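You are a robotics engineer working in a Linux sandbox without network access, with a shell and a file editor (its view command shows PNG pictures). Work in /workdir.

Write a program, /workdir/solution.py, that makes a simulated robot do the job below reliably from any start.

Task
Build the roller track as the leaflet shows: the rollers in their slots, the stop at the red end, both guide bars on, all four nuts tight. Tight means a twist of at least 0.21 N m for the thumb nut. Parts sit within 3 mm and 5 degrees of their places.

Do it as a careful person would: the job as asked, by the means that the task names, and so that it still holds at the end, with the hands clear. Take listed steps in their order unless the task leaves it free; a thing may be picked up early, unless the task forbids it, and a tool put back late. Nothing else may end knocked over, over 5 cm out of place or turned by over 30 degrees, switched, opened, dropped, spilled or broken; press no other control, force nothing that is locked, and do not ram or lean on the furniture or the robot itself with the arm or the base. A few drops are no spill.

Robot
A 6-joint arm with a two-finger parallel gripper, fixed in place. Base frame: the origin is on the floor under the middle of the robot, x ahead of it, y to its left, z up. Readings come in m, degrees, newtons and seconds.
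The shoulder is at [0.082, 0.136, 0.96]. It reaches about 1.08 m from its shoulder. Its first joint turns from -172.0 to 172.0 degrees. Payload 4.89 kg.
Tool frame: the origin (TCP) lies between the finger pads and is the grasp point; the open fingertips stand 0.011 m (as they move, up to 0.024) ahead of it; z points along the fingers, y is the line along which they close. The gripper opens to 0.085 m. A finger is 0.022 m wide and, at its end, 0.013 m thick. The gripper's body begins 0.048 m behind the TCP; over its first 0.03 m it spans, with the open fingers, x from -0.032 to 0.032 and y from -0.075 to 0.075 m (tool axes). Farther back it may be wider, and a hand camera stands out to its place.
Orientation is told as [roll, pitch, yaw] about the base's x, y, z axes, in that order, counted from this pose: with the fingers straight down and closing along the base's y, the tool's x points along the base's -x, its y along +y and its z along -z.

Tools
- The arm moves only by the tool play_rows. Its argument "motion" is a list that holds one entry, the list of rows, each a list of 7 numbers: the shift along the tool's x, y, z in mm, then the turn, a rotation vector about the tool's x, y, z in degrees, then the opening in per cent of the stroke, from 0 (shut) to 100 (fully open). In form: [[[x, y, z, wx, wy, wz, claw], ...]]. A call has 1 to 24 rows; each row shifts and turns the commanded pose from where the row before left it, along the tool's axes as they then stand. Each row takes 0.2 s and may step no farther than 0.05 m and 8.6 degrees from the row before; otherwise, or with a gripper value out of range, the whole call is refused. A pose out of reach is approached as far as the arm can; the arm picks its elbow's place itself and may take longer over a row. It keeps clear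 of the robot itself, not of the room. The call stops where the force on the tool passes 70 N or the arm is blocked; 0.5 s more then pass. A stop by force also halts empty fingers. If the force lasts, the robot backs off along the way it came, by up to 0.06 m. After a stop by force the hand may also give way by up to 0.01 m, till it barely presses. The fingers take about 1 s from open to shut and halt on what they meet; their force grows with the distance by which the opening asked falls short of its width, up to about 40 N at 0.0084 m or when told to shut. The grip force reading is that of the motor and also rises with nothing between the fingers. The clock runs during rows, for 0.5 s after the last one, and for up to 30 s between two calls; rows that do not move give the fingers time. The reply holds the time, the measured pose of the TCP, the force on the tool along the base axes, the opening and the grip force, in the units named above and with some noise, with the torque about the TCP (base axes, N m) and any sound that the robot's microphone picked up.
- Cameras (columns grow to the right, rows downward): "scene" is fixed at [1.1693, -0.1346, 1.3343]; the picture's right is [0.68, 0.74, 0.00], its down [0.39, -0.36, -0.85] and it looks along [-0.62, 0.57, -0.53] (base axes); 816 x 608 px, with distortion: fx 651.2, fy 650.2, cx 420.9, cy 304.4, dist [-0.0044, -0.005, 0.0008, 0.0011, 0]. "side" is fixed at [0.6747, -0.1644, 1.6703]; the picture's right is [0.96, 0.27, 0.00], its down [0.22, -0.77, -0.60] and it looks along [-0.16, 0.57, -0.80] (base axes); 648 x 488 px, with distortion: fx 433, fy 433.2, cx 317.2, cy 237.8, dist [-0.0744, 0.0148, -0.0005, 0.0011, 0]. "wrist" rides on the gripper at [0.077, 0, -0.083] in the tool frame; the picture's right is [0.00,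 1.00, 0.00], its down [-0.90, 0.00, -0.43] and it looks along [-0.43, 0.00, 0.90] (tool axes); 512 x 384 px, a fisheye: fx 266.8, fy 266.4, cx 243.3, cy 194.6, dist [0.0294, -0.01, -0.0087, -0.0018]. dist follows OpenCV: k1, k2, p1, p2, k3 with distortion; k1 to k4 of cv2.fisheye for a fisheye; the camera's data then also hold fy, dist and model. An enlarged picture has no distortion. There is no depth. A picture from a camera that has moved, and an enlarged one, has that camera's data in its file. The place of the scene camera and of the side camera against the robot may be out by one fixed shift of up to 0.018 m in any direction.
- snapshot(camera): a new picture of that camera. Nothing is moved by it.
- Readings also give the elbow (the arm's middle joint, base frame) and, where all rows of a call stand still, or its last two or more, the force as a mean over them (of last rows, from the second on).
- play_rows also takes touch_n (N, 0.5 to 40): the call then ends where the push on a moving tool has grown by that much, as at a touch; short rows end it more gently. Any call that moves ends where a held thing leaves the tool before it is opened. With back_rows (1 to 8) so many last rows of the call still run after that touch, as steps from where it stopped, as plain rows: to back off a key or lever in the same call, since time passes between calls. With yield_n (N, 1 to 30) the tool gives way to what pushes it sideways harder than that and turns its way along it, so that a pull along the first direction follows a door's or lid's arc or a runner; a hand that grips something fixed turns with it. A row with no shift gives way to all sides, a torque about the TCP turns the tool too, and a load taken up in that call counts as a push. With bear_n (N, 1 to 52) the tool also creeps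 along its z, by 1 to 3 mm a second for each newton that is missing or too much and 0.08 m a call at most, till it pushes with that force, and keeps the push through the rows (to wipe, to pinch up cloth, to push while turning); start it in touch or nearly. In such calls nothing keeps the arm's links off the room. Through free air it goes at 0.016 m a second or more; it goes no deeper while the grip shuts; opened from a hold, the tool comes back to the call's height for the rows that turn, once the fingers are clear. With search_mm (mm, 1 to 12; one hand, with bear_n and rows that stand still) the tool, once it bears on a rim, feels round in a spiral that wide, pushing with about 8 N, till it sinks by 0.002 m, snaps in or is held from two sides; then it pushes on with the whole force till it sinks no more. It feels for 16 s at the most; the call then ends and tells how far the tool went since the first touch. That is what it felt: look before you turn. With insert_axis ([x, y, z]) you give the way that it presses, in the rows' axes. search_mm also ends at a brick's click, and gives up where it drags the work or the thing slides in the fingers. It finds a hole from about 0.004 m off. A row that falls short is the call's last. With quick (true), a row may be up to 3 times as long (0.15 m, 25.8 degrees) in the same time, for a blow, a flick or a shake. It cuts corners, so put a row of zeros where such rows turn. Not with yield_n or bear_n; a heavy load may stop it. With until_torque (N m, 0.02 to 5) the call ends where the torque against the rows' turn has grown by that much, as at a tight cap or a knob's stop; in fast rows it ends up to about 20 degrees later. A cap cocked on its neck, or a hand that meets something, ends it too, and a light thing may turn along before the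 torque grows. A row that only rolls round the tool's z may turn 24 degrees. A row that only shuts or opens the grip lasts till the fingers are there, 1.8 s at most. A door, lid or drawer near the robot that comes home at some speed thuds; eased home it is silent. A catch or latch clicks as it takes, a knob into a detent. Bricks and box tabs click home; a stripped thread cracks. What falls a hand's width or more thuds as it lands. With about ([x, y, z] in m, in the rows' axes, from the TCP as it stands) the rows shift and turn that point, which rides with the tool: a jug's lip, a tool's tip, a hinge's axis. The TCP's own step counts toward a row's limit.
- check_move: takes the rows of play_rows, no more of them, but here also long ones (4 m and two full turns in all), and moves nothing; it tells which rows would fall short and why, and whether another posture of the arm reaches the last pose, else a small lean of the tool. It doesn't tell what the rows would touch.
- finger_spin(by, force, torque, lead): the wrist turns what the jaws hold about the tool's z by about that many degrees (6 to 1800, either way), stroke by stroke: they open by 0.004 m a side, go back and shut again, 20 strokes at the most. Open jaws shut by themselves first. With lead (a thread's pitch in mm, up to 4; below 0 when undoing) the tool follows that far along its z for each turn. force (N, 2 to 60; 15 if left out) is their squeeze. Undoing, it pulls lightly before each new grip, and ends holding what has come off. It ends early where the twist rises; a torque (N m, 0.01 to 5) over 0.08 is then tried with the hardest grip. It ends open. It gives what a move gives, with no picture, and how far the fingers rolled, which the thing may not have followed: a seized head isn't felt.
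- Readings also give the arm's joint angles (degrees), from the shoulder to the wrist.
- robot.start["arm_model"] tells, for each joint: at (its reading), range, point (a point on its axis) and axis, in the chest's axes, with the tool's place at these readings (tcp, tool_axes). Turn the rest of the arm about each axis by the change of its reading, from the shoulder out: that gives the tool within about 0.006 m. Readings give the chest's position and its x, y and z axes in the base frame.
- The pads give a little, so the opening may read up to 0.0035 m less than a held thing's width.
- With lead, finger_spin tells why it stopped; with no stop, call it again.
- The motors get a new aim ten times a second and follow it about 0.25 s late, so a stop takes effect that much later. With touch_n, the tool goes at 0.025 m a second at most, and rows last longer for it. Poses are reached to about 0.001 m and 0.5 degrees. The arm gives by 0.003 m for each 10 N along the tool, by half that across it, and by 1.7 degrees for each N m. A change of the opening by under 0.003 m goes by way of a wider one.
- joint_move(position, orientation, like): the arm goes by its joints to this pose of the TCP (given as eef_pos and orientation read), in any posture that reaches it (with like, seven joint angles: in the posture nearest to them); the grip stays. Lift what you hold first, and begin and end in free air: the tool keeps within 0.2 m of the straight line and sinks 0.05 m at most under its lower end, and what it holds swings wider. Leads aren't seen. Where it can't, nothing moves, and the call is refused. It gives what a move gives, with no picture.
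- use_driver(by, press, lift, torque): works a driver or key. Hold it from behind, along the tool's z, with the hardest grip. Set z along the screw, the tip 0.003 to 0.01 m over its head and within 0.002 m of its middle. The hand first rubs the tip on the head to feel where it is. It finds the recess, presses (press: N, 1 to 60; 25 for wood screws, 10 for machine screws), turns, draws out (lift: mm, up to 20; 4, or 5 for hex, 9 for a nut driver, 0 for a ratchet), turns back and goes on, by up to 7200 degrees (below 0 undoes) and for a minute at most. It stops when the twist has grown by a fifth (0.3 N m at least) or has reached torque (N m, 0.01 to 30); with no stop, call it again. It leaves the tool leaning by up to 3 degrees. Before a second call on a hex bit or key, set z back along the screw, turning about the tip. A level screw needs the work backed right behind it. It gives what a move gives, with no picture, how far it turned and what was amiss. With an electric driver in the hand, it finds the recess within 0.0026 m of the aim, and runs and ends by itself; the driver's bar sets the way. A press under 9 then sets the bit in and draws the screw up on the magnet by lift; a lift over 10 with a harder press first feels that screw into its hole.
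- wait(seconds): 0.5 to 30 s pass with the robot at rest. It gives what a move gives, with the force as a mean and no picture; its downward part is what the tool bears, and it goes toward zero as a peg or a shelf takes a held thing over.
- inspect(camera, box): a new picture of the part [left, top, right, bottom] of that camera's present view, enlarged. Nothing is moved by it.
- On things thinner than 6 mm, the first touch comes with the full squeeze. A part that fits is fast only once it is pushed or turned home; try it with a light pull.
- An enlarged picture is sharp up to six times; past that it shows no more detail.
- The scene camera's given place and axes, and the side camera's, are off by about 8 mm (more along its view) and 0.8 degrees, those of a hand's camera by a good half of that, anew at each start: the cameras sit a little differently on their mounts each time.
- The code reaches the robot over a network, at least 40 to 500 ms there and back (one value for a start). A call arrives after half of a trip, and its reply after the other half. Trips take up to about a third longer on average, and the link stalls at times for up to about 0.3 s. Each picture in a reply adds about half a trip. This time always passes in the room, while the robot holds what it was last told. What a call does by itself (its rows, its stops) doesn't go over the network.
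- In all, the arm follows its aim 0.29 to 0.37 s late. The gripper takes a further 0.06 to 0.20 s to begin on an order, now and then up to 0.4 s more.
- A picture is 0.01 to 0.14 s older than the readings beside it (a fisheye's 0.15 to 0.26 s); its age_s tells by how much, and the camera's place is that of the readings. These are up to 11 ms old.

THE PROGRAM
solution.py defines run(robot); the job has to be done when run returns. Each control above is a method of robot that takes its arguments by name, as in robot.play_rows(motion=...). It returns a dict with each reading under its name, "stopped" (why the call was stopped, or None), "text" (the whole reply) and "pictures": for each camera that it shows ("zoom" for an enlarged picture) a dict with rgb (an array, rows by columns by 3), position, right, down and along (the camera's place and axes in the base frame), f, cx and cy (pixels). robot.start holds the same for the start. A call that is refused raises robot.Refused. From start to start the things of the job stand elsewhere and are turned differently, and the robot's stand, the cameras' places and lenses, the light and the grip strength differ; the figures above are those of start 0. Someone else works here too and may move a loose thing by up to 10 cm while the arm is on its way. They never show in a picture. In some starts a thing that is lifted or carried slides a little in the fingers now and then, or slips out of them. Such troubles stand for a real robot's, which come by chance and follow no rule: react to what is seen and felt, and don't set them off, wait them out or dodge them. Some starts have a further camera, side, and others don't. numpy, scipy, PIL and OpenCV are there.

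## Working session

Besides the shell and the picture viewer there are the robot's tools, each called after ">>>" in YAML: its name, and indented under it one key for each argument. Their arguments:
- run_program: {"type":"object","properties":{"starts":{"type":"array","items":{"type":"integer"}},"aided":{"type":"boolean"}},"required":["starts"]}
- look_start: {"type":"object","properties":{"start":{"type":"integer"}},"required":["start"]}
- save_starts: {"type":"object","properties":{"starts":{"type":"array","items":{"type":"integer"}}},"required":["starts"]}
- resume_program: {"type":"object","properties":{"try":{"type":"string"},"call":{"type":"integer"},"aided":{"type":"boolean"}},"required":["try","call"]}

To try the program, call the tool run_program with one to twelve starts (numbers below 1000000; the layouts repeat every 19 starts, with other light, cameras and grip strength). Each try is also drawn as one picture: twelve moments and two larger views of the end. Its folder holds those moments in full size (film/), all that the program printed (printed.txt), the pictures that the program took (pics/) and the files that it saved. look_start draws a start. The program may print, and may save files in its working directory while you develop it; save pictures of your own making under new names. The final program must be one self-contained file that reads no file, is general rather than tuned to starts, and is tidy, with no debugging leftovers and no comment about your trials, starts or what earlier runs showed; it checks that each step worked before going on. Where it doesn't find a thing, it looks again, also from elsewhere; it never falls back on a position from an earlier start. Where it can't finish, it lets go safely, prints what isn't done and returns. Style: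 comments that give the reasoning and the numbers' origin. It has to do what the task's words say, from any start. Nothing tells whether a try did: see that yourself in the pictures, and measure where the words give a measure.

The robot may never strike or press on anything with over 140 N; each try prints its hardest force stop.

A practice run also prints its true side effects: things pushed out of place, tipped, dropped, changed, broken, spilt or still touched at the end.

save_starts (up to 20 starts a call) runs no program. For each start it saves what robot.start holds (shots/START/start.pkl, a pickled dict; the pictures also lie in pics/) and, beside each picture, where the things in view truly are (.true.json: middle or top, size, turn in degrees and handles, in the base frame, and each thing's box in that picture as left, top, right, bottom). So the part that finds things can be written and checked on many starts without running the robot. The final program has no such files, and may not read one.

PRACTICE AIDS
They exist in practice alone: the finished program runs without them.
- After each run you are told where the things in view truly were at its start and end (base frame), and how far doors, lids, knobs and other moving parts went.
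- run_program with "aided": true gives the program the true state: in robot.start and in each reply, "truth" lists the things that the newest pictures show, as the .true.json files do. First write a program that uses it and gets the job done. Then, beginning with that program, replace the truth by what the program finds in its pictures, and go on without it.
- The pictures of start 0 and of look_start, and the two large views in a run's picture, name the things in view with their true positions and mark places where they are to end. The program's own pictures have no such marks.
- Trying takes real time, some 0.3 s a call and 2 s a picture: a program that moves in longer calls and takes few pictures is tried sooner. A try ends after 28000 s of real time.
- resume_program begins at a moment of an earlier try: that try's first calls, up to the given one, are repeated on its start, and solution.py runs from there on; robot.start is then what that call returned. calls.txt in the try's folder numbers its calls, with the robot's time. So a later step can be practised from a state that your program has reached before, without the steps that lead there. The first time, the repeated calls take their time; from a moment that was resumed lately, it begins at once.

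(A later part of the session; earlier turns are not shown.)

```bash
cd /workdir; cat src/40_room.py src/50_bench.py
```

```text
# ---------------------------------------------------------------------------- what is in the way

LEAFLET_SIZE, LEAFLET_LEAN = np.array([0.42, 0.297]), 26.0  # an A3 sheet on a stand


def grid(xs, ys, z, spacing):
    """Points all over a level rectangle."""
    lines = [np.linspace(low, high, 2 + int((high - low) / spacing)) for low, high in (xs, ys)]
    return box(*lines, (z,))


def on_sheet(sheet, eye, rays):
    """How far inside the leaflet's rim these rays from the eye meet its plane."""
    eye, rays = sheet.local(eye), rays @ sheet.R
    met = eye[:2] - rays[:, :2] * eye[2] / np.minimum(rays[:, 2:], -0.01)
    return np.min(LEAFLET_SIZE / 2 - np.abs(met), axis=1)


def find_leaflet(views, frame):
    """The pose of the sheet that best covers the paper in the views, or None where none does."""
    def sheet(x):
        foot = frame.nudged([x[0], x[1], 0, 0, 0, x[2]]).nudged([0, 0, 0, 90 - LEAFLET_LEAN, 0, 0])
        return foot.nudged([0, LEAFLET_SIZE[1] / 2 / MM, 0, 0, 0, 0])

    def covered(x, blur):
        depth = np.concatenate([on_sheet(sheet(x), view.camera.p, ray) for view, ray in zip(views, rays)])
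        return 0.5 + 0.5 * np.tanh(depth / blur)

    rays, paper = [], []
    for view in views:
        mask = ndimage.binary_opening(view.colours["paper"], iterations=2)
        pixels = np.argwhere(~view.hidden[::4, ::4])[:, ::-1] * 4
        rays.append(view.rays(pixels))
        paper.append(ndimage.binary_fill_holes(widened(mask, 1))[pixels[:, 1], pixels[:, 0]])
    paper, x = np.concatenate(paper), [0.0, 300.0, 0.0]  # it is sought behind the frame
    for blur in (60 * MM, 20 * MM, 6 * MM):
        x = least_squares(lambda x: covered(x, blur) - paper, x).x
    inside = covered(x, MM) > 0.5
    return sheet(x) if inside.sum() > 200 and paper[inside].mean() > 0.4 else None


def find_bench_end(view, frame):
    """Where along the frame the bench's colour gives way to the wall's, beyond the plain end."""
    xs = np.arange(-0.8, -0.4, 2 * MM)
    points = frame(box(xs, np.arange(-0.1, 0.35, 5 * MM), (0,)).reshape(len(xs), -1, 3))
    colour = np.log(sample(view.balanced, view.project(points)) + 6)
    hue, seen = colour[..., 2] - colour[..., 0], view.sees(points)
    steps = np.abs(hue[:-4] - hue[4:]) > 0.04  # the wall is a little bluer
    both = seen[:-4] & seen[4:]
    across = np.sum(steps & both, axis=1) / np.maximum(both.sum(axis=1), 30)
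    return xs[2 + np.argmax(across)]  # only the bench's end runs right across


def top_of(kind, pose):
    """Points all over the top of the box round a part."""
    corners = pose(box(*np.outer(kind.half, (-1, 1))))
    flat = Pose(pose.p, turn(UP, heading(pose.R[:, 0])))
    high = flat.local(corners).max(axis=0)
    return flat(grid((-high[0], high[0]), (-high[1], high[1]), high[2], 4 * MM))


def gaps_to_hand(points, opening):
    """The gaps between the hand and points in the tool's axes; negative where they are inside.

    Each block of the hand reaches back without end, which covers its way in as well.
    """
    inner, tip = opening / 2 / MM, tip_reach(opening) / MM
    blocks = np.array([(-11, 11, inner, inner + 13, tip),  # x from, x to, y from, y to, z to
                       (-19, 19, 0, inner + 38, tip - 32),  # the fingers' links
                       (-19, 19, 0, 72, -36),  # their knuckles
                       (-41, 41, 0, 45, -45),  # the palm
                       (-62, 0, 0, 28, -62),  # the plug at the side
                       (0, 108, 0, 20, -66)]) * MM  # the camera
    x, y, z = points[:, :1], np.abs(points[:, 1:2]), points[:, 2:]
    gaps = [blocks[:, 0] - x, x - blocks[:, 1], blocks[:, 2] - y, y - blocks[:, 3], z - blocks[:, 4]]
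    return np.max(gaps, axis=0).min(axis=1)


def clearance(points, opening):
    return gaps_to_hand(points, opening).min(initial=1.0)


@dataclass
class Grasp:
    tool: Pose
    opening: float
    cost: float


def grasps(kind, part, bench):
    """The ways to grip a part, the plainest first.

    Leaning, gripping off the middle, a narrow gap and a shallow hold each add to a way's cost.
    """
    found = []
    width = 2 * kind.half[1]
    fallen = kind is NUT and not upright(part)
    axes = turn(UP, heading(part.R[:, 1]) - 90) if fallen else part.R
    yaws = range(0, 360, 15) if kind is NUT and abs(part.R[2, 2]) > 0.99 else (0, 180)
    pitches = [pitch for pitch in range(-25 if fallen else -15, 51, 5) if abs(pitch) <= kind.pitch]
    rolls = [roll for roll in (0, -8, 8, -12, 12, -16, 16, -24, 24) if abs(roll) <= kind.roll]
    # The camera stands on the tool's +x side, and there it has to see an end, or a bar's hole.
    shifts = [(side * grip, rank * (2 + side)) for rank, grip in enumerate(kind.grips)
              for side in ((-1,) if kind is BAR or grip == 0 else (-1, 1))]
    for yaw, pitch, roll, (shift, rank), gap in itertools.product(yaws, pitches, rolls, shifts, (6, 3)):
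        R = axes @ turn(UP, yaw) @ FINGERS_DOWN @ turn((0, 1, 0), pitch) @ turn((1, 0, 0), roll)
        opening = width + 2 * gap * MM + (kind is STOP) * kind.half[2] * np.sin(np.radians(abs(roll)))
        # The tool's axis passes through the middle of what the pads hold: a roller's axle.
        pivot = 0.0 if kind is ROLLER else (kind.half[2] + kind.tips) / 2
        along = axes @ turn(UP, yaw)[:, 0] * shift
        tips = part([0, 0, pivot]) + along + (pivot - kind.tips) / np.cos(np.radians(pitch)) * R[:, 2]
        lowest = tips[2] - np.abs(R[2, :2]) @ [FINGER_HALF_WIDTH, opening / 2 + FINGER_THICKNESS]
        short = max(0.0, bench + 2.5 * MM - lowest) / -R[2, 2]
        if short < (3.5 * MM if kind is ROLLER else 12 * MM):  # a roller is held below its widest
            cost = rank + abs(pitch) / 6 + abs(roll) / 3 + (6 - gap) / 2 + short / MM / 2
            if fallen:  # it is to be set down again as nearly upright as can be
                cost += righting_pitch(part.R[:, 2] @ R)[1] / 2
            found.append(Grasp(Pose(tips - (tip_reach(opening) + short) * R[:, 2], R), opening, cost))
    return sorted(found, key=lambda grasp: grasp.cost)
# ---------------------------------------------------------------------------- knowing the bench

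CARRY_HEIGHT = 0.15  # of the TCP over the bench: a held part clears the nuts on their studs
LANE = np.array([[-0.3, -0.1], [0.45, 0.09]])  # over the frame, clear of the leaflet and the wall
# Place along the frame, height, yaw and lean: both ends from near by with the hand turned both
# ways give the frame's direction; the high and the leaned views give the camera's tilt.
CALIBRATION_VIEWS = [(0, 0.34, 0, 0), (0, 0.34, -90, -15), (-0.12, 0.18, -90, 0), (0.1, 0.18, -90, 0),
                     (0.1, 0.24, 0, -15), (-0.1, 0.24, 0, -15),
                     (-0.1, 0.18, 90, 0), (0.12, 0.18, 90, 0), (0, 0.34, 90, -15)]
# The spots that a survey looks at, and the hand's yaw there.
STATIONS = [(0.40, 0.0, -45), (0.30, 0.28, -15), (0.0, 0.2, 0), (-0.30, 0.28, 25), (-0.40, 0.0, 45),
            (0.0, -0.02, 0)]


def log(*words):  # DEV
    with open("log.txt", "a") as file:  # DEV
        print(*[np.round(w, 2) if isinstance(w, (float, np.ndarray)) else w for w in words], file=file)  # DEV


def show(pose):  # DEV
    return "None" if pose is None else f"{np.round(pose.p / MM, 1).tolist()} {np.round(Rotation.from_matrix(pose.R).as_euler('xyz', degrees=True), 1).tolist()}".replace(",", "")  # DEV


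@dataclass
class Load:
    kind: Kind
    held: Pose  # its pose in the tool's axes
    origin: Pose  # where it lay


class Explorer:
    """Moves the hand about the bench, and finds the frame, the parts and what is in the way."""

    def __init__(self, robot):
        self.robot, self.arm = robot, Arm(robot)
        self.frame = self.leaflet = self.bench_end = None
        self.views = []  # those of the last survey
        self.loose = {}  # for each kind, the rough poses of the parts not yet built in
        self.built = []  # (kind, place)
        self.bumps = NOWHERE  # where the fingers met something that was not seen
        self.load = None  # what is in the hand

    def place(self, x, y, z, yaw):
        return Pose(self.frame([x, y, z]), self.frame.R @ turn(UP, yaw))

    def aloft(self, pose):
        """The pose backed off along the fingers to the carrying height."""
        rise = max(0.0, self.frame.p[2] + CARRY_HEIGHT - pose.p[2])
        return self.arm.within_reach(pose.shifted(pose.R[:, 2] * rise / pose.R[2, 2]))

    def into_lane(self, pose):
        """The way from a pose to the lane; a nut is carried along the back of the frame."""
        x, y, z = self.frame.local(pose.p)
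        way = [np.clip([x, y], *LANE)]
        if self.load is not None and self.load.kind is NUT:  # it could fall between the rollers
            beyond = np.sign(x) * max(abs(way[0][0]), RAIL_HALF_LENGTH + 25 * MM)
            way = [(way[0][0], 0.125)] if y > 0 else [(beyond, y), (beyond, 0.125)]
        return [self.arm.within_reach(Pose(self.frame([*spot, z]), pose.R)) for spot in way]

    def travel(self, target):
        """Goes up, along the lane, where alone the hand turns, and down to the target."""
        start, end = self.aloft(self.arm.pose), self.aloft(target)
        nearby = np.linalg.norm(end.p - start.p) < 0.09 and start.turn_to(end) < 0.3
        way = [] if nearby else self.into_lane(start) + self.into_lane(end)[::-1]
        self.arm.move(start, *way, end, target)

    def viewpoint(self, point, height, yaw, slant):
        """Whence the camera sees a point in the frame's axes; yaw 0 looks across the frame."""
        pose = self.arm.vantage(self.frame(point), height, heading(self.frame.R[:, 1]) + yaw, slant)
        return self.arm.within_reach(pose)

    def look_at(self, point, height, yaw, slant):
        self.travel(self.viewpoint(point, height, yaw, slant))
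        return self.arm.picture()

    def search_frame(self):
        """Looks where the scene camera shows red and yellow, then all round."""
        arm = self.arm
        picture = self.robot.start["pictures"]["scene"]
        scene = View(picture, np.median(picture["rgb"], axis=(0, 1)) / np.median(picture["rgb"]))
        points = scene.at_height(np.argwhere(scene.colours["red"] | scene.colours["yellow"])[:, ::-1],
                                 BENCH_HEIGHT) - arm.shoulder
        points = points[np.linalg.norm(points, axis=1) < 1.0]
        hint = heading(np.median(points, axis=0) if len(points) else arm.pose.p)
        for aside in (0, 25, -25, 50, -50, 75, -75):
            spot = np.array([*arm.shoulder[:2], BENCH_HEIGHT]) + 0.55 * level(hint + aside)
            pose = arm.vantage(spot, 0.42, hint + aside, slant=12)
            arm.move(arm.pose.raised(max(0.0, pose.p[2] - arm.pose.p[2])), pose)
            self.frame = spot_frame(arm.picture())
            if self.frame is not None:
                view = self.look_at([0, 0, 0], 0.34, 0, 10)
                self.frame = spot_frame(view)
            if self.frame is not None:
                # The bench shows bare between the cross pieces, and gives the colour cast.
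                bays = self.frame(box((-0.11, -0.06, 0.06, 0.11), (-0.04, 0.04), (0,)))
                tint = np.median(sample(view.rgb, view.project(bays)[None])[0], axis=0)
                arm.tint = tint / tint[1]
                return
        raise Mishap("the frame does not show")

    def feel_bench_height(self):
        """Touches the red cross piece, which the frame holds at a known height."""
        x, _, top = CROSS_PIECES[-1]
        self.arm.grip(0.0)
        above = Pose(self.frame([x, 0, top + 0.05]), tool_axes(heading(self.frame.R[:, 1])))
        self.travel(above)
        if not self.arm.probe(above.raised(-0.06)):
            raise Mishap("the frame is not where it was seen")
        bench = self.arm.pose.p[2] - tip_reach(0.0) - top
        self.arm.back_off(30 * MM)
        return bench

    def measure_frame(self):
        """Calibrates the wrist camera on the frame; gives the share of its edges that agree."""
        arm, across, views = self.arm, heading(self.frame.R[:, 1]), []
        for x, height, yaw, lean in CALIBRATION_VIEWS:
            arm.move(arm.vantage(self.frame([x, 0, 0]), height, across + yaw, 0, lean))
            self.robot.wait(seconds=0.5)  # the last joint creeps after a turn
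            views.append(arm.close_up(arm.pose([0, 0, 0.5]), 170))  # nearly all of the picture
        bench = self.feel_bench_height()
        self.frame, arm.mount, agreement = calibrate(views, self.frame, bench)
        log("frame", show(self.frame), "mount", show(arm.mount), agreement)  # DEV
        import pickle  # DEV
        pickle.dump((self.frame.p, self.frame.R, arm.mount.p, arm.mount.R, arm.tint, arm.lens.p, arm.lens.R), open("state.pkl", "wb"))  # DEV
        return agreement

    def find_frame(self):
        """Parts and shade hide some of the frame's edges, but a wrong fit meets next to none."""
        for enough in (0.45, 0.4, 0.3):
            self.arm.mount = ORIGIN
            self.arm.grip(FULL_OPENING)
            with suppress(Mishap):
                self.search_frame()
                if self.measure_frame() > enough:
                    return
        raise Failure("the track's frame could not be found and measured")

    def sightings(self, view, kind, closely=False):
        """The loose parts of a kind in a view: not the leaflet's, built-in ones or the frame's own."""
        def taken_for(pose, place):  # a higher thing shows on the same ray
            aside = np.abs(place.local(on_ray(view, pose, place.p[2]).p)[:2])
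            parallel = kind is NUT or abs(pose.R[:, 0] @ place.R[:, 0]) > 0.99
            return parallel and np.all(aside < kind.half[:2] + [0, 2 * MM])

        fixed = [place for other, place in self.built if other is kind]
        if kind is STOP:
            fixed.append(self.place(SLOT_X[-1], 0, SLOT_FLOOR / 2, 90))
        found = sight(view, kind, self.frame.p[2] + (20 * MM if kind is ROLLER else kind.half[2]))
        if kind is NUT and closely:  # a nut that has fallen over shows no ring
            for nut in fallen_nuts(view, self.frame.p[2] + kind.half[2]):
                if not any(same_part(kind, nut, other) for other in found):
                    found.append(nut)
        found = [pose for pose in found if not any(taken_for(pose, place) for place in fixed)
                 and np.linalg.norm(pose.p - self.arm.shoulder) < 1.2]
        if self.leaflet is None:
            return found
        return [pose for pose in found
                if on_sheet(self.leaflet, view.camera.p, unit(pose.p - view.camera.p)[None]) < 0]

    def survey(self):
        """Looks over the whole bench for the loose parts and for what stands in the way."""
        self.arm.grip(FULL_OPENING)
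        self.views = [self.look_at([x, y, 0], 0.36, yaw, 22) for x, y, yaw in STATIONS]
        self.leaflet = find_leaflet(self.views[1:4], self.frame)
        self.bench_end = find_bench_end(self.views[4], self.frame)
        self.bumps = NOWHERE
        for kind in (ROLLER, STOP, BAR, NUT):
            found = [(np.linalg.norm(pose.p - view.camera.p), pose)
                     for view in self.views for pose in self.sightings(view, kind)]
            self.loose[kind] = []
            for _, pose in sorted(found, key=lambda entry: entry[0]):  # the nearest view is best
                if not any(same_part(kind, pose, other) for other in self.loose[kind]):
                    self.loose[kind].append(pose)
        log("survey", [len(v) for v in self.loose.values()], "end", self.bench_end, self.leaflet and show(self.frame.inverse() @ self.leaflet))  # DEV

    def close_search(self, kind):
        """Goes over the bench from near by, the middle first, and gives what may be such a part."""
        spots = box(np.arange(-0.44, 0.7, 0.22), (-0.1, 0.12, 0.32), (0,))  # the pictures overlap
        for spot in sorted(spots, key=lambda spot: np.linalg.norm(spot - [0.1, 0.1, 0])):
            obstacles = self.fixtures()
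            for height, yaw in itertools.product((0.26, 0.36), (0, -60, 60)):
                pose = self.viewpoint(spot, height, yaw, 10)
                if self.arm.reaches(pose) and clearance(pose.local(obstacles), FULL_OPENING) > 25 * MM:
                    self.arm.grip(FULL_OPENING)
                    self.travel(pose)
                    seen = self.sightings(self.arm.picture(), kind, closely=True)
                    yield from (part for part in seen if np.linalg.norm(part.p - self.frame(spot)) < 0.2)
                    break

    def candidates(self, kind, place):
        """Where a part of this kind may lie: the known places, then what further looks show."""
        def rank(pose):  # what lies in the frame is in the way; the outer bar makes room
            x, y, _ = np.abs(self.frame.local(pose.p))
            if x < RAIL_HALF_LENGTH + 20 * MM and y < RAIL_Y + RAIL_HALF_WIDTH:
                return -1.0
            return -y if kind is BAR else np.linalg.norm(pose.p - place.p)

        for look in range(3):
            if look:
                self.survey()
            while self.loose[kind]:
                yield self.loose[kind].pop(int(np.argmin([rank(pose) for pose in self.loose[kind]])))
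            if look:
                yield from self.close_search(kind)

    def fixtures(self):
        """Points on top of the frame and what is built in, and on the wall and the leaflet."""
        teeth, crosses = frame_boxes()
        points = [self.frame(grid(face[:2], face[2:4], face[4], 4 * MM)) for face in teeth + crosses]
        points += [self.frame(box((-STUD_X, STUD_X), (-RAIL_Y, RAIL_Y), (STUD_TOP,))), self.bumps]
        points += [top_of(*entry) for entry in self.built]
        wall = grid((0, 0.4), (-0.3, 0.6), self.bench_end - 12 * MM, 10 * MM)  # it is 15 mm behind
        points.append(self.frame(wall[:, ::-1]))
        if self.leaflet is not None:
            points.append(self.leaflet(grid(*np.outer(LEAFLET_SIZE / 2, (-1, 1)), 0, 10 * MM)))
        return np.vstack(points)

    def obstacles(self, kind, part, view=None):
        """Points on top of all that stands round a part; with a view, also of the loose parts."""
        points = [self.fixtures()]
        if view is not None:
            known = np.zeros(view.hidden.shape, np.uint8)
            for other, pose in [(kind, part), *self.built]:
                view.paint(known, pose(other.body * 1.05))
            for other in (ROLLER, STOP, BAR):
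                mask = ndimage.binary_erosion(view.colours[other.colour]) & ~widened(known, 4)
                pixels = np.argwhere(mask[::3, ::3])[:, ::-1] * 3
                middle = part.p[2] if kind is other is ROLLER else self.frame.p[2] + other.half[2]
                points.append(view.at_height(pixels, middle) + other.half[2] * UP)
            points += [nut(NUT.body * [3, 3, 1]) for nut in self.sightings(view, NUT)
                       if not same_part(NUT, nut, on_ray(view, part, nut.p[2]))]
        points = np.vstack(points)
        return points[np.linalg.norm(points[:, :2] - part.p[:2], axis=1) < 0.25]

    def woodwork(self, part, view):
        """Points on top of what the wooden holders and the rack may fill round a part.

        They are up to 50 mm high, but not where any view shows the bare bench through a point.
        """
        if part.p[2] > self.frame.p[2] + 23 * MM:  # a roller in its holder has room enough
            return NOWHERE
        near, heights = np.arange(-0.12, 0.12, 5 * MM), np.arange(50, 10, -5) * MM
        points = [*part.p[:2], self.frame.p[2]] + box(near, near, heights)
        filled = shown_as("wood", points, [view]) & ~shown_as("bare", points, self.views)
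        filled = filled.reshape(-1, len(heights))
        tops = points.reshape(len(filled), -1, 3)[np.arange(len(filled)), np.argmax(filled, axis=1)]
        return tops[filled.any(axis=1)]
```

```bash
cd /workdir; cat src/55_pick.py
```

```text
# ---------------------------------------------------------------------------- picking up

APPROACH = 55 * MM  # the hand comes straight along its fingers from so far
OVERHANG = 62 * MM  # so far from its middle a stop that lies aslant on the rollers is beyond the rail


class Picker(Explorer):
    """Picks up loose parts, and sets them down again."""

    def plan(self, kind, part, obstacles, wood=NOWHERE, roomy=1 * MM):
        """The plainest grasp that the arm reaches with room round the hand, or None.

        The wood may be lower than it seems, so it is only shunned as far as that is easy.
        """
        arm, fixtures = self.arm, self.fixtures()
        best, least = None, np.inf
        for grasp in grasps(kind, part, self.frame.p[2]):
            if grasp.cost >= least:
                break
            tool = grasp.tool
            if arm.reaches(tool) and arm.reaches(tool.backed(APPROACH)):
                gap = clearance(tool.local(obstacles), grasp.opening)
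                to_wood = clearance(tool.local(wood), grasp.opening)
                cramped = max(0.0, 5 - gap / MM) + np.clip(1 - to_wood / MM, 0, 11)
                stretched = max(0.0, 2 - arm.posture(tool)[2] / 0.02)
                cost = grasp.cost + cramped + stretched + 0.3 * arm.pose.turn_to(tool)
                if gap > roomy and cost < least and arm.wrist_clears(tool, fixtures):
                    best, least = grasp, cost
        return best

    def locate(self, kind, rough):
        """Goes over a part; gives its kind as it lies, its pose and a picture, or None."""
        arm = self.arm
        for _ in range(4):
            grasp = self.plan(kind, rough, self.obstacles(kind, rough), roomy=-1.0)
            if grasp is None:
                return None
            self.travel(self.aloft(grasp.tool))
            arm.grip(60 * MM)
            view = arm.picture()
            seen = self.sightings(view, kind)
            if not any(same_part(kind, pose, rough) for pose in seen):
                seen = self.sightings(view, kind, closely=True)
            found = min(seen, key=lambda pose: apart(kind, pose, rough), default=None)
            if found is None or apart(kind, found, rough) > 0.13:  # it may be 0.1 m from where it was
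                return None
            if kind is BAR and same_part(kind, found, rough):  # one end is out of the picture
                found = found.shifted(found.local(on_ray(view, rough, found.p[2]).p)[0] * found.R[:, 0])
            rough, moved = found, apart(kind, found, rough) > 25 * MM
            if moved:
                continue
            # A second picture tells its height. There is most room over the frame, but from there
            # the rails hide what lies close beside them.
            beside = np.abs(self.frame.local(found.p)[:2]) - [RAIL_HALF_LENGTH, RAIL_Y + RAIL_HALF_WIDTH]
            side = np.sign(arm.pose.local(self.frame.p)[1]) * (-1 if 0 < beside.max() < 45 * MM else 1)
            arm.move(arm.within_reach(arm.pose.nudged([0, 70 * side, 0, 0, 0, 0])))
            lying, part = study(kind, [view, arm.picture()], found, self.frame.p[2])
            log("locate", kind.name, lying is kind, show(self.frame.inverse() @ found), show(part and self.frame.inverse() @ part))  # DEV
            if part is None or any(np.linalg.norm(part.p - place.p) < 8 * MM for _, place in self.built):
                return None
            exact = slide_to_hole(view, part) if lying is BAR else part
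            if exact is not None:
                return lying, exact, view
            # The hole must be behind the camera.
            rough = part.shifted(0.06 * np.sign(part.local(view.camera.p)[0]) * part.R[:, 0])
        return None

    def pick(self, kind, part, view):
        """Picks up a part, or makes room round it; says if the hand holds it."""
        arm, obstacles, wood = self.arm, self.obstacles(kind, part, view), self.woodwork(part, view)
        grasp = self.plan(kind, part, obstacles, wood)
        if grasp is None:
            self.drag(kind, part, obstacles, wood)
            return False
        # It may have been moved meanwhile, and a near picture is more exact.
        arm.grip(grasp.opening)
        self.travel(grasp.tool.backed(APPROACH))
        near = measure(kind, [view, self.close_up(kind, part)], part, [3, 3, 0.5, 0.01, 0.5, 3])
        log("near", show(near and self.frame.inverse() @ near), "grasp", show(part.inverse() @ grasp.tool), grasp.opening / MM)  # DEV
        if near is None or apart(kind, near, part) > 6 * MM:  # more, and the plan no longer holds
            return False
        tool = near @ part.inverse() @ grasp.tool
        if self.take(kind, tool, grasp.opening, wood):
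            self.load = Load(kind, squared(kind, arm.pose.inverse() @ near), near)
            # A part weighs a few newtons; what resists far more is not loose, or has slipped out.
            if not arm.feel(arm.pose.backed(6 * MM), 15):
                arm.back_off(50 * MM)
                log("lifted", show(self.load.held), arm.width / MM, arm.reply["finger_force"], arm.force)  # DEV
                return True
            log("STUCK", arm.reply["stopped"], arm.force)  # DEV
        self.load = None
        arm.grip(grasp.opening)
        arm.move(tool.backed(APPROACH), stride=15 * MM)
        return False

    def fetch(self, kind, place):
        """Gets a part of this kind into the hand, the right way up."""
        for rough in self.candidates(kind, place):
            for _ in range(12):  # making room round it may take several goes
                located = self.locate(kind, rough)
                if located is None:
                    break
                lying, rough, view = located
                if not self.pick(lying, rough, view):
                    continue
                self.loose[kind] = [pose for pose in self.loose[kind] if not same_part(kind, pose, rough)]
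                # Only on the bench is a nut sure to have stood level.
                on_bench = rough.p[2] < self.frame.p[2] + kind.half[2] + MM
                if lying is kind and (kind is not NUT or upright(rough) and on_bench):
                    return
                if lying is TIPPED[STOP]:
                    self.take_by_top()
                rough = self.tip_over() if lying is TIPPED[BAR] else self.set_down()
        raise Failure(f"no loose {kind.name} was found that could be picked up")

    def close_up(self, kind, part):
        """An enlargement of a nut's top, or a wide one that shows as much as can be of a long part."""
        if kind is NUT:
            return self.arm.close_up(part([0, 0, kind.half[2]]), 45)
        return self.arm.close_up(self.arm.pose([0.02, 0, 0.05]), 180)

    def note_bump(self, opening, wood):
        """Marks what stopped the hand: any wood that may reach up to it, else both fingertips' places."""
        pose, middle = self.arm.pose, (opening + FINGER_THICKNESS) / 2
        filled = (wood[:, None] - box((0,), (0,), np.arange(0, 40, 2.5) * MM)).reshape(-1, 3)
        now, deeper = (gaps_to_hand(pose.backed(way).local(filled), opening) for way in (0, -3 * MM))
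        met = filled[(now >= 0) & (deeper < 0)]
        if len(met):  # a wooden edge runs on along the part
            met = np.vstack([met + way * level(heading(pose.R[:, 0])) for way in (-0.025, 0, 0.025)])
        else:
            met = pose(box((-5 * MM, 5 * MM), (-middle, middle), (tip_reach(opening),)))
        self.bumps = np.vstack([self.bumps, met])
        log("BUMP", len(met), show(self.frame.inverse() @ pose), opening / MM)  # DEV

    def take(self, kind, tool, opening, wood=NOWHERE):
        """Lowers the fingers round a part and shuts them; says if they hold it."""
        arm = self.arm
        arm.settle(tool.backed(35 * MM), 0.6 * MM)
        touched = arm.feel(tool, 4)
        short = -tool.local(arm.pose.p)[2]
        log("take: miss", tool.local(arm.pose.p) / MM, arm.force, arm.reply["stopped"] and "touched")  # DEV
        if short > 3.5 * MM:  # the pads would hold too little of it
            self.note_bump(opening, wood)
            return False
        arm.settle(tool.backed(max(0.0, short + 0.5 * MM) * touched), 0.6 * MM)
        arm.grip(0.0)
        if not self.holds(kind):  # DEV
            log("empty", arm.width / MM)  # DEV
        return self.holds(kind)

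    def holds(self, kind):
        """The pads give, so the opening reads up to 3.5 mm less than the part is wide."""
        return -5.5 * MM < self.arm.width - 2 * kind.half[1] < 2 * MM

    def tool_for(self, place):
        """The tool pose that puts the held part in its place, the way round that has most room."""
        kind, held = self.load.kind, self.load.held
        obstacles = self.obstacles(kind, place)

        def cost(tool):
            gap = clearance(tool.local(obstacles), 2 * kind.half[1] + 6 * MM)
            sweep = self.arm.pose.turn_to(tool) * kind.half[0]
            return sweep / 0.05 - min(gap / MM, 3) + 99 * (not self.arm.reaches(tool))

        return min((place.nudged([0, 0, 0, 0, 0, yaw]) @ held.inverse()
                    for yaw in range(0, 360, 15 if kind is NUT else 180)), key=cost)

    def measure_load(self):
        """Measures the held part anew, since it may have slid."""
        kind, held = self.load.kind, self.load.held
        if not self.holds(kind):
            raise Mishap("it has left the fingers")
        view = self.close_up(kind, self.arm.pose @ held)
        spread = [4, 0.5, 2, 0.01 if kind is ROLLER else 0.5, 6, 0.5]  # only what the pads let it do
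        part = measure(kind, [view], view.tool @ held, spread)
        log("in hand", show(part and view.tool.inverse() @ part), self.arm.width / MM)  # DEV
        if kind is NUT and (part is None or np.linalg.norm(view.tool.local(part.p) - held.p) > 1.6 * MM):
            raise Mishap("it has slid, and its ring does not tell which way")
        if part is not None:  # across themselves the flat pads hold it truer than a picture tells
            self.load.held = (view.tool.inverse() @ part if kind is NUT
                              else squared(kind, view.tool.inverse() @ part))

    def release(self):
        """Opens by only 3 mm a side, since the next part is near, and draws back."""
        self.arm.grip(2 * self.load.kind.half[1] + 6 * MM)
        self.load = None
        self.arm.back_off(60 * MM)

    def lay(self, tool, drop=0.0):
        """Lowers the load by touch to about this pose of the tool, and lets go."""
        self.travel(tool.raised(0.02))
        self.arm.settle(tool.raised(0.01), 0.6 * MM)
        self.arm.feel(tool.raised(-0.01), 3)
        self.arm.move(self.arm.pose.raised(drop))
        self.release()

    def landing(self):
        """The nearest bare spot to set the load down, else where it lay: its pose, and the tool's."""
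        arm, kind, held, origin = self.arm, self.load.kind, self.load.held, self.load.origin
        body, attitude = kind.body, np.eye(3)
        if kind is NUT:
            body = np.vstack([KNOB, COLLAR])
            attitude = FINGERS_DOWN @ turn((0, 1, 0), righting_pitch(held.R[:, 2])[0]) @ held.R
        margin = np.outer(kind.half[:2] + [8 * MM, 20 * MM], (-1, 1))  # for the fingers
        footprint, fixtures = grid(*margin, 0, 6 * MM), self.fixtures()
        spots = self.frame(grid((-0.4, 0.4), (0.14, 0.3), 0, 15 * MM))  # far from the bench's edge
        for spot in sorted(spots, key=lambda spot: np.linalg.norm(spot - arm.pose.p)):
            for yaw in (0, 180, 90, 270):
                rest = Pose(spot, self.frame.R @ turn(UP, yaw))
                part = Pose(spot, rest.R @ attitude)
                tool = part.raised(spot[2] - part(body)[:, 2].min()) @ held.inverse()
                vacated = np.all(np.abs(origin.local(rest(footprint))) < kind.half + 8 * MM, axis=1)
                if (np.all(vacated | shown_as("bare", rest(footprint), self.views))
                        and clearance(tool.local(fixtures), 2 * kind.half[1] + 10 * MM) > 15 * MM
                        and arm.reaches(tool) and arm.wrist_clears(tool, fixtures)):
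                    return rest.raised(kind.half[2]), tool
        return origin, origin @ held.inverse()

    def set_down(self):
        """Lays the load on the bench, a nut so that it comes to rest upright; gives where."""
        rest, tool = self.landing()
        log("SET DOWN", show(self.frame.inverse() @ rest), show(self.frame.inverse() @ tool))  # DEV
        self.lay(tool, 2 * MM if self.load.kind is NUT else 0.0)  # leaned fingers need room to open
        return rest

    def tip_over(self):
        """Lays a bar that is held on its side along the rollers so that it falls flat; gives where.

        It tips at 39 degrees. Only there has the hand room to lean so far with the wrist high.
        """
        rest = self.place(-67.5 * MM, -30 * MM, ROLLER_TOP + BAR.half[2], 0)  # clear of the stop
        self.travel(self.tool_for(rest).raised(0.06))  # it is turned while level, or an end would dip
        self.lay(self.tool_for(rest @ Pose(5 * MM * UP, turn((1, 0, 0), -45))))
        return rest

    def top_side(self):
        """On which side (y) the flat stop in the hand has its top; its tabs are on the other.

        Its end is held over a roller, whose blue shows beside the tab.
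        """
        held = self.load.held
        tool = self.tool_for(self.place(0, 0, RAIL_TOP + 25 * MM, 0))
        end = np.sign(held.R[0, 0]) * 88 * MM  # the middle of the tab under the camera
        eye, tab = self.frame.local([(tool @ self.arm.lens).p, (tool @ held)([end, 0, 0])])
        behind = tab[0] + (tab[0] - eye[0]) * (tab[2] - AXLE) / (eye[2] - tab[2])
        self.travel(tool.shifted(min(SLOT_X[:8] - behind, key=abs) * self.frame.R[:, 0]))
        self.measure_load()
        view = self.close_up(STOP, None)
        tabs = [grid((-4 * MM, 4 * MM), (-3 * MM, 3 * MM), 0, MM) + [end, y, 0] for y in (-0.015, 0.015)]
        blue = [shown_as("blue", (view.tool @ self.load.held)(tab), [view]).mean() for tab in tabs]
        log("tabs", blue)  # DEV
        if abs(blue[1] - blue[0]) < 0.4:
            raise Mishap("its tabs do not show")
        return np.sign(blue[1] - blue[0])

    def sideways_grasp(self, x):
        """A place for the flat stop, aslant on the rollers with one end out over the front rail.

        Gives also the tool's way from upright over the frame, and its nearly level pose round that end.
        """
        flat = self.place(x + 15 * MM, -70 * MM, ROLLER_TOP + STOP.half[1], -45)  # two rollers bear it
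        yaw = heading(-flat.R[:, 0])
        # The fingers slope by 15 degrees to keep the knuckles off the bench. As they shut they
        # lift the stop's top edge to that slope, which puts their tips 5 mm over its middle.
        R = tool_axes(yaw, lean_toward(heading(flat.R[:, 1]), 75))
        tool = Pose(flat([OVERHANG, 0, 5 * MM]) - tip_reach(2 * STOP.half[1]) * R[:, 2], R)
        ready, high = tool.backed(45 * MM), flat([OVERHANG, 0.08, 0.11])
        return flat, [Pose(high, tool_axes(yaw)), Pose(high, R), ready.raised(0.07), ready], tool

    def take_by_top(self):
        """Changes the hold on the flat stop to one from its top edge, so that it can be stood up.

        On the bench no finger gets under it, so this is done on the rollers.
        """
        arm, top, origin, opening = self.arm, self.top_side(), self.load.origin, 46 * MM
        # The level hand brings the wrist toward the shoulder, and the elbow folds up at 0.16 m.
        for x in SLOT_X[5:0:-1]:
            flat, way, tool = self.sideways_grasp(x)
            if all(arm.span - arm.posture(pose)[2] > 0.22 for pose in way):
                break
        self.lay(flat.nudged([0, 0, 0, 0, 0, 180 * (top > 0)]) @ self.load.held.inverse())
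        arm.grip(opening)
        self.travel(way[0])
        try:
            arm.move(*way[1:], stride=25 * MM)
            if self.take(STOP, tool, opening):
                origin = origin.raised(STOP.half[2] - STOP.half[1])
                self.load = Load(STOP, Pose([-OVERHANG, 0, tip_reach(arm.width)], FINGERS_DOWN), origin)
            else:
                arm.grip(opening)
                arm.back_off(45 * MM)
        finally:  # no other move may begin with the hand level
            arm.move(arm.pose.raised(0.08), *way[1::-1], stride=25 * MM)
        if self.load is None:
            raise Mishap("it could not be taken by its top")

    def way_out(self, kind, part, obstacles, wood):
        """How to drag a part to where it can be gripped: the tool on its top and its shift, or None."""
        def free(place):  # other loose parts are as low as this one, and give way
            gaps = np.abs(place.local(firm)[:, :2]) - kind.half[:2]
            return gaps.max(axis=1).min(initial=1.0) > 5 * MM

        top, around = top_of(kind, part)[:, 2].max(), np.vstack([obstacles, wood])
        firm = np.vstack([obstacles[obstacles[:, 2] > top + 10 * MM], self.bumps])
        ways = [turn(UP, angle) @ level(heading(part.R[:, 1]))
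                for angle in range(0, 360, 30 if kind is NUT else 180)]
        # The pads give by 8 mm before a part slides. A roller goes half as far as they do, until
        # it comes out from under them, so it is best begun at their front edge.
        give, asides = (0.0, (-6, -3, 0, 3, 6)) if kind is ROLLER else (8 * MM, (0, 4, 8))
        for distance in np.arange(10, 61, 5) * MM:
            ways = [way for way in ways if free(part.shifted(way * (distance + give)))]
            for way in ways:
                if self.plan(kind, part.shifted(way * distance), obstacles, roomy=4 * MM) is None:
                    continue
                for aside, yaw in itertools.product(np.array(asides) * MM, (0, 180)):
                    # The shut fingers are narrowest along the tool's x.
                    tool = Pose([*part.p[:2], top + tip_reach(0.0)] + aside * way,
                                tool_axes(heading(way) + yaw))
                    if self.arm.reaches(tool.raised(0.03)) and clearance(tool.local(around), 0) > 2 * MM:
                        rolled = 2 * min(distance, FINGER_HALF_WIDTH - aside)
                        return tool, way * (rolled if kind is ROLLER else distance + give)
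        return None

    def drag(self, kind, part, obstacles, wood):
        """Slides a part that has no room for the fingers into the open, by pressing on its top."""
        arm, way = self.arm, self.way_out(kind, part, obstacles, wood)
        if way is None:
            log("NOWAY")  # DEV
            return
        tool, shift = way
        arm.grip(0.0)
        self.travel(tool.raised(0.05))
        arm.settle(tool.raised(0.035), 0.6 * MM)
        touched = arm.probe(tool.raised(-9 * MM))
        if arm.pose.p[2] > tool.p[2] + 6 * MM:
            self.note_bump(0.0, wood)
        elif touched:
            arm.play(arm.steps([arm.pose.shifted(shift)], 4 * MM), bear_n=8)
        log("drag", shift @ self.frame.R / MM, (arm.pose.p - tool.p) @ self.frame.R / MM, arm.force, arm.reply["text"][:300])  # DEV
        arm.move(arm.pose.raised(0.05), stride=15 * MM)
```

```bash
cd /workdir; cat src/60_job.py; cat dev/p_fuzz.py; cat build.sh; cat dev/t50.py
```

```text
# ---------------------------------------------------------------------------- the job

NUT_OPENING = 2 * NUT.half[1] + 10 * MM
NUT_TOP = BAR_TOP + 2 * NUT.half[2]  # when it is screwed down
# The twists (N m) to reach in successive strokes. The task asks for 0.21, and the reading's noise
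# may add 0.1. The pads slip at about 0.4, and a stroke in which they do only tightens the nut more.
TWISTS = (0.45, 0.4, 0.35, 0.32)
# Where a part is aimed in turn until it goes in (mm along and across it, degrees): slots and holes
# take it from 2 mm off, so these reach twice as far.
AIMS = [(0, 0, 0), (0, 0, 0), (2, 0, 0), (-2, 0, 0), (0, 0, 0.5), (0, 0, -0.5), (0, 1.6, 0), (0, -1.6, 0)]


class Job(Picker):
    """Builds the parts in, in the leaflet's order."""

    def seat(self, place):
        """Lowers the held part into its place, and lets go."""
        arm, kind = self.arm, self.load.kind
        # It is measured where nothing of its own colour lies behind it.
        aside = -unit(place.p - self.frame.p) * [1, 1, 0] * (0.06 if kind in (STOP, BAR) else 0.0)
        above = 0.03 if kind is NUT else 0.06
        for x, y, yaw in AIMS:
            self.travel(self.tool_for(place).shifted(aside + above * UP))
            self.measure_load()
            tool = self.tool_for(place.nudged([x, y, 0, 0, 0, yaw]))
            arm.move(tool.raised(above), tool.raised(kind.entry), stride=15 * MM)
            arm.settle(tool.raised(kind.entry))
            arm.feel(tool.raised(-3 * MM), 5)
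            log("seat", (arm.pose.p - tool.p) @ self.frame.R / MM, arm.force, np.array(arm.reply["ft_torque"]), arm.reply["stopped"] and "touched")  # DEV
            enough = tool.p[2] + (1.5 if kind is NUT else 4) * MM  # a rim would hold it 7 mm higher
            if kind is NUT and arm.pose.p[2] > enough:  # the bore has only 1 mm of play
                arm.search(3.5 * MM)
                log("search", (arm.pose.p - tool.p) @ self.frame.R / MM, arm.force, arm.reply["stopped"])  # DEV
            elif arm.pose.p[2] > enough:  # it may only be rubbing on a chamfer
                arm.feel(tool, 10)
                log("search", (arm.pose.p - tool.p) @ self.frame.R / MM, arm.force, arm.reply["stopped"])  # DEV
            if arm.pose.p[2] < enough:
                return self.release()
            arm.move(arm.pose.raised(kind.entry), stride=15 * MM)
        raise Mishap("it does not go into its place")

    def shows(self, view, kind, place):
        """Whether this view shows such a part in this place."""
        if kind is NUT:
            nut = slide_to_ring(view, place)
            log("shows nut", show(nut and place.inverse() @ nut))  # DEV
            return nut is not None and np.linalg.norm(nut.p - place.p) < 4 * MM
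        cover = ndimage.binary_erosion(view.cover(place(kind.body)), iterations=2) & ~view.hidden
        filled = ndimage.binary_fill_holes(view.colours[kind.colour])[cover]
        log("shows", kind.name, len(filled), float(filled.mean()))  # DEV
        return len(filled) > 100 and filled.mean() > 0.75

    def sits(self, kind, place):
        """Whether the part just let go lies properly."""
        view = self.close_up(kind, place)
        if kind is not ROLLER:
            return self.shows(view, kind, place)
        # An end that rests on a rail tilts a roller by 4 degrees and lifts it by 6 mm.
        roller, _ = fit_part(kind, [view], place, [3, 3, 6, 0.01, 4, 3])
        log("sits roller", show(roller and place.inverse() @ roller))  # DEV
        return (roller is not None and np.all(np.abs(place.local(roller.p)) < [6 * MM, 3 * MM, 6 * MM])
                and np.linalg.norm(swing(roller.R[:, 0], place.R[:, 0])) < 3)

    def over_stud(self, place, tips, yaw):
        """The tool upright round a nut, its tips at this height; yaw 0 shuts along the frame."""
        x, y, _ = self.frame.local(place.p)
        point = self.frame([x, y, tips + tip_reach(2 * NUT.half[1])])
        tools = [Pose(point, tool_axes(heading(self.frame.R[:, 1]) + yaw + half)) for half in (0, 180)]
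        return min(tools, key=lambda tool: abs(self.arm.posture(tool)[1]))

    def come_down(self, place):
        """Lowers the open fingers deep round the nut on a stud; gives the tool's pose there.

        A stroke from there keeps to the quarter turn in which the fingers clear the stop.
        """
        yaw = 45 * np.sign(self.frame.local(place.p)[1]) + STROKE / 2
        tool = self.over_stud(place, BAR_TOP + 3 * MM, yaw)
        self.arm.grip(NUT_OPENING)
        self.travel(tool.raised(0.03))
        self.arm.feel(tool, 4)
        if self.arm.pose.p[2] - tool.p[2] > 3 * MM:
            raise Mishap("the fingers do not go round it")
        return tool

    def run_down(self, tool):
        """Spins a nut down until it meets the bar: 6 mm of an M6 thread are six turns."""
        self.arm.settle(tool)
        for _ in range(7 * 360 // STROKE):
            if self.arm.spin(NUT_OPENING, 0.15):  # just above the reading's noise
                break
            log("spin", (self.arm.pose.p - tool.p) @ self.frame.R / MM, self.true_nut(tool))  # DEV

    def true_nut(self, place):  # DEV
        return [(t["centre"][2], t["yaw"]) for t in self.arm.reply.get("truth", []) if t["name"] == "thumb nut" and np.linalg.norm(t["centre"] - place.p) < 0.03]  # DEV

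    def turn_tight(self, tool):
        """Turns a nut on slowly; says if the twist was reached."""
        arm, tight = self.arm, False
        for twist in TWISTS:
            arm.settle(tool)
            arm.grip(0.0)
            if not self.holds(NUT):
                raise Mishap("it is not on its stud")
            tight = arm.turn_until(48, twist)
            log("turn", twist, tight, wrap(split(tool.R)[0] - split(arm.pose.R)[0]), arm.reply["finger_force"], self.true_nut(tool))  # DEV
            arm.play([SLOW_TURN] * 6)  # the hand springs back a little at the stop
            arm.grip(NUT_OPENING)
            if tight:
                break
        arm.back_off(30 * MM)
        return tight

    def nut_top(self, place):
        """How high the top of a nut is, by touch."""
        tool = self.over_stud(place, NUT_TOP, 0)
        self.arm.grip(0.0)
        self.travel(tool.raised(0.02))
        self.arm.probe(tool.raised(-3 * MM))
        top = self.frame.local(self.arm.pose.p)[2] - tip_reach(0.0)
        self.arm.back_off(30 * MM)
        log("nut top", top / MM, self.true_nut(place))  # DEV
        return top

    def tighten(self, place):
        """A nut is tight only if it also lies on the bar: a jammed one resists just as well."""
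        log("START", self.true_nut(place))  # DEV
        for _ in range(5):
            tool = self.come_down(place)
            self.run_down(tool)
            if self.turn_tight(tool) and abs(self.nut_top(place) - NUT_TOP) < 1 * MM:
                return
        raise Failure("a thumb nut does not go tight")

    def empty_hand(self):
        """Sets down whatever is still held, and lifts the hand clear."""
        arm = self.arm
        arm.play([STILL] * 3)
        if self.load is not None and arm.width > 5 * MM:
            kind = self.load.kind
            self.loose.get(kind, []).append(self.set_down())
        self.load = None
        arm.grip(max(arm.width + 6 * MM, arm.claw / 100 * FULL_OPENING))
        arm.move(self.aloft(arm.pose), stride=15 * MM)

    def build_in(self, kind, place):
        """Fetches a part, sets it in and checks it; after a mishap it begins again."""
        set_on = place.raised(THREAD_START - BAR_TOP) if kind is NUT else place
        seated = False
        for attempt in range(8):
            try:
                if attempt:
                    self.empty_hand()
                    self.survey()  # wherever the part is now, it has to be found again
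                # A nut that is still on its stud only needs turning on.
                if not (seated and kind is NUT and self.nut_top(place) > NUT_TOP - 2 * MM):
                    seated = False
                    self.fetch(kind, place)
                    self.seat(set_on)
                    seated = True
                    if not self.sits(kind, set_on):
                        raise Mishap("it does not sit in its place")
                if kind is NUT:
                    self.tighten(place)
                log("BUILT", kind.name, self.arm.reply["time_s"])  # DEV
                return self.built.append((kind, place))
            except Mishap as mishap:
                log("MISHAP", str(mishap)[:50], show(self.frame.inverse() @ self.arm.pose), self.arm.width / MM, self.arm.reply["time_s"])  # DEV
                print(f"Beginning again with the {kind.name}: {mishap}")
        raise Failure(f"the {kind.name} could not be built in")

    def look_over(self):
        """Looks at all that is built in, and strikes off what is no longer in its place."""
        self.arm.grip(FULL_OPENING)
        views = [self.look_at([x, 0, BAR_TOP], 0.24, 0, 14) for x in (-0.135, 0, 0.135)]
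        self.built = [(kind, place) for kind, place in self.built if self.shows(
            min(views, key=lambda view: np.linalg.norm(view.camera.p - place.p)), kind, place)]

    def steps(self):
        """The parts and their places, in the leaflet's order."""
        # Each four rollers go in from the middle outward, so none is carried over the others.
        steps = [(ROLLER, self.place(x, 0, AXLE, 90)) for x in (*SLOT_X[3::-1], *SLOT_X[4:8])]
        steps += [(STOP, self.place(SLOT_X[8], 0, STOP_TOP - STOP.half[2], 90))]
        steps += [(BAR, self.place(0, y, BAR_TOP - BAR.half[2], 0)) for y in (-RAIL_Y, RAIL_Y)]
        return steps + [(NUT, self.place(x, y, NUT_TOP - NUT.half[2], 0))
                        for x in (STUD_X, -STUD_X) for y in (RAIL_Y, -RAIL_Y)]

    def build(self):
        """The whole job; it ends with the hand open, high over the finished track."""
        self.find_frame()
        self.survey()
        steps = self.steps()
        for _ in range(3):  # the rollers and the stop are looked over before the bars lock them in
            for step in steps[:9]:
                if step not in self.built:
                    self.build_in(*step)
            self.look_over()
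            if len(self.built) == 9:
                break
        else:
            raise Failure("the parts do not stay in their slots")
        for step in steps[9:]:
            self.build_in(*step)
        self.look_over()
        if len(self.built) < len(steps):
            raise Failure("the last look does not show every part in its place")

    def give_up(self, reason):
        """Tells what is not done, and lets go safely."""
        missing = [kind.name for kind in [ROLLER] * 8 + [STOP] + [BAR] * 2 + [NUT] * 4]
        for kind, _ in self.built:
            missing.remove(kind.name)
        print(f"Not finished: {reason}. Still to be built in: {', '.join(missing)}.")
        log("FAILED", reason)  # DEV
        if self.frame is not None:
            with suppress(Failure, Mishap, self.robot.Refused):
                self.empty_hand()


def run(robot):
    job = Job(robot)
    try:
        job.build()
    except Exception as reason:  # whatever went wrong, the hand must not be left holding a part
        import traceback  # DEV
        log(traceback.format_exc())  # DEV
        job.give_up(reason)
import random


class Fuzz(Job):
    """Practice only: lets parts fall on the way, to exercise the recovery."""
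    chance, nuts = 0.6, True

    def __init__(self, robot):
        super().__init__(robot)
        self.rng = random.Random(int(robot.start["eef_pos"][0] * 1e6) + SEED)
        self.falls = {}

    def tighten(self, place):
        pass

    def look_over(self):
        pass

    def seat(self, place):
        key, arm, kind = len(self.built), self.arm, self.load.kind
        if self.falls.get(key, 0) < 2 and self.rng.random() < CHANCE[kind.name]:
            self.falls[key] = self.falls.get(key, 0) + 1
            aside = -unit(place.p - self.frame.p) * [1, 1, 0] * (0.06 if kind in (STOP, BAR) else 0.0)
            target = self.tool_for(place).shifted(aside + (0.03 if kind is NUT else 0.06) * UP)
            start, end = self.aloft(arm.pose), self.aloft(target)
            steps = arm.steps([start, *self.into_lane(start), *self.into_lane(end)[::-1], end, target], 45 * MM)
            cut = self.rng.randint(1, 3) if self.rng.random() < 0.35 else self.rng.randint(1, len(steps))
            cut = min(cut, len(steps), 20)
            wide = float(100 * (2 * kind.half[1] + 8 * MM) / FULL_OPENING)
            rows = [[*map(float, s), 0.0] for s in steps[:cut - 1]] + [[*map(float, s), wide] for s in (steps + [STILL] * 3)[cut - 1:cut + 2]]
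            arm._note(self.robot.play_rows(motion=[rows]))
            arm.claw = wide
            arm.play([STILL] * 5)
            self.load = None
            log("FALL", kind.name, cut, len(steps), show(self.frame.inverse() @ arm.pose), arm.reply["time_s"])
            raise Mishap("let fall")
        return super().seat(place)

    def survey(self):
        super().survey()

    def give_up(self, reason):
        super().give_up(reason)
        self.survey()


def run(robot):
    job = Fuzz(robot)
    import builtins
    builtins.print, say = (lambda *a, **k: say(*a, **k) if "file" in k or "Not fin" in a[0] else None), builtins.print
    try:
        job.build()
    except Exception as reason:
        import traceback
        log(traceback.format_exc())
        job.give_up(reason)


SEED = 1
CHANCE = {"roller": 0.6, "end stop": 0.8, "guide bar": 0.7, "thumb nut": 0.6}
#!/bin/bash
# usage: build.sh [final] [probe.py]  -> solution.py
cd /workdir
python3 - "$@" <<'P'
import glob,sys
import re
args=sys.argv[1:];final='final' in args;args=[a for a in args if a!='final']
parts=[open(f).read().strip('\n') for f in sorted(glob.glob('src/*.py'))+args]
s='\n\n\n'.join(parts)+'\n'
if final:
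    s=''.join(l for l in s.splitlines(True) if not l.rstrip().endswith('# DEV'))
    while '\n\n\n\n' in s: s=s.replace('\n\n\n\n','\n\n\n')
    s=re.sub(r'\n\n\n(?= )','\n\n',s)
open('solution.py','w').write(s)
P
python3 -m py_compile solution.py
import sys,pickle
sys.path.insert(0,'/workdir/dev')
from off import *
def offline(run,count):
    n=int(run.split('start')[1])
    class R: start=pickle.load(open(f'/workdir/shots/{n}/start.pkl','rb'))
    s=pickle.load(open(f'/workdir/runs/{run}/state.pkl','rb'))
    job=Job(R);arm=job.arm
    job.frame,arm.mount,arm.tint,arm.lens=Pose(*s[:2]),Pose(*s[2:4]),s[4],Pose(*s[5:7])
    job.bench_end=-0.54;job.places=job.steps();job.built=job.places[:count]
    def V(name,width=0.06):
        arm.width=width;v=arm._view(pic(glob.glob(f'/workdir/runs/{run}/pics/{name}_*.json')[0]));arm.pose=v.tool;return v
    return job,V
```

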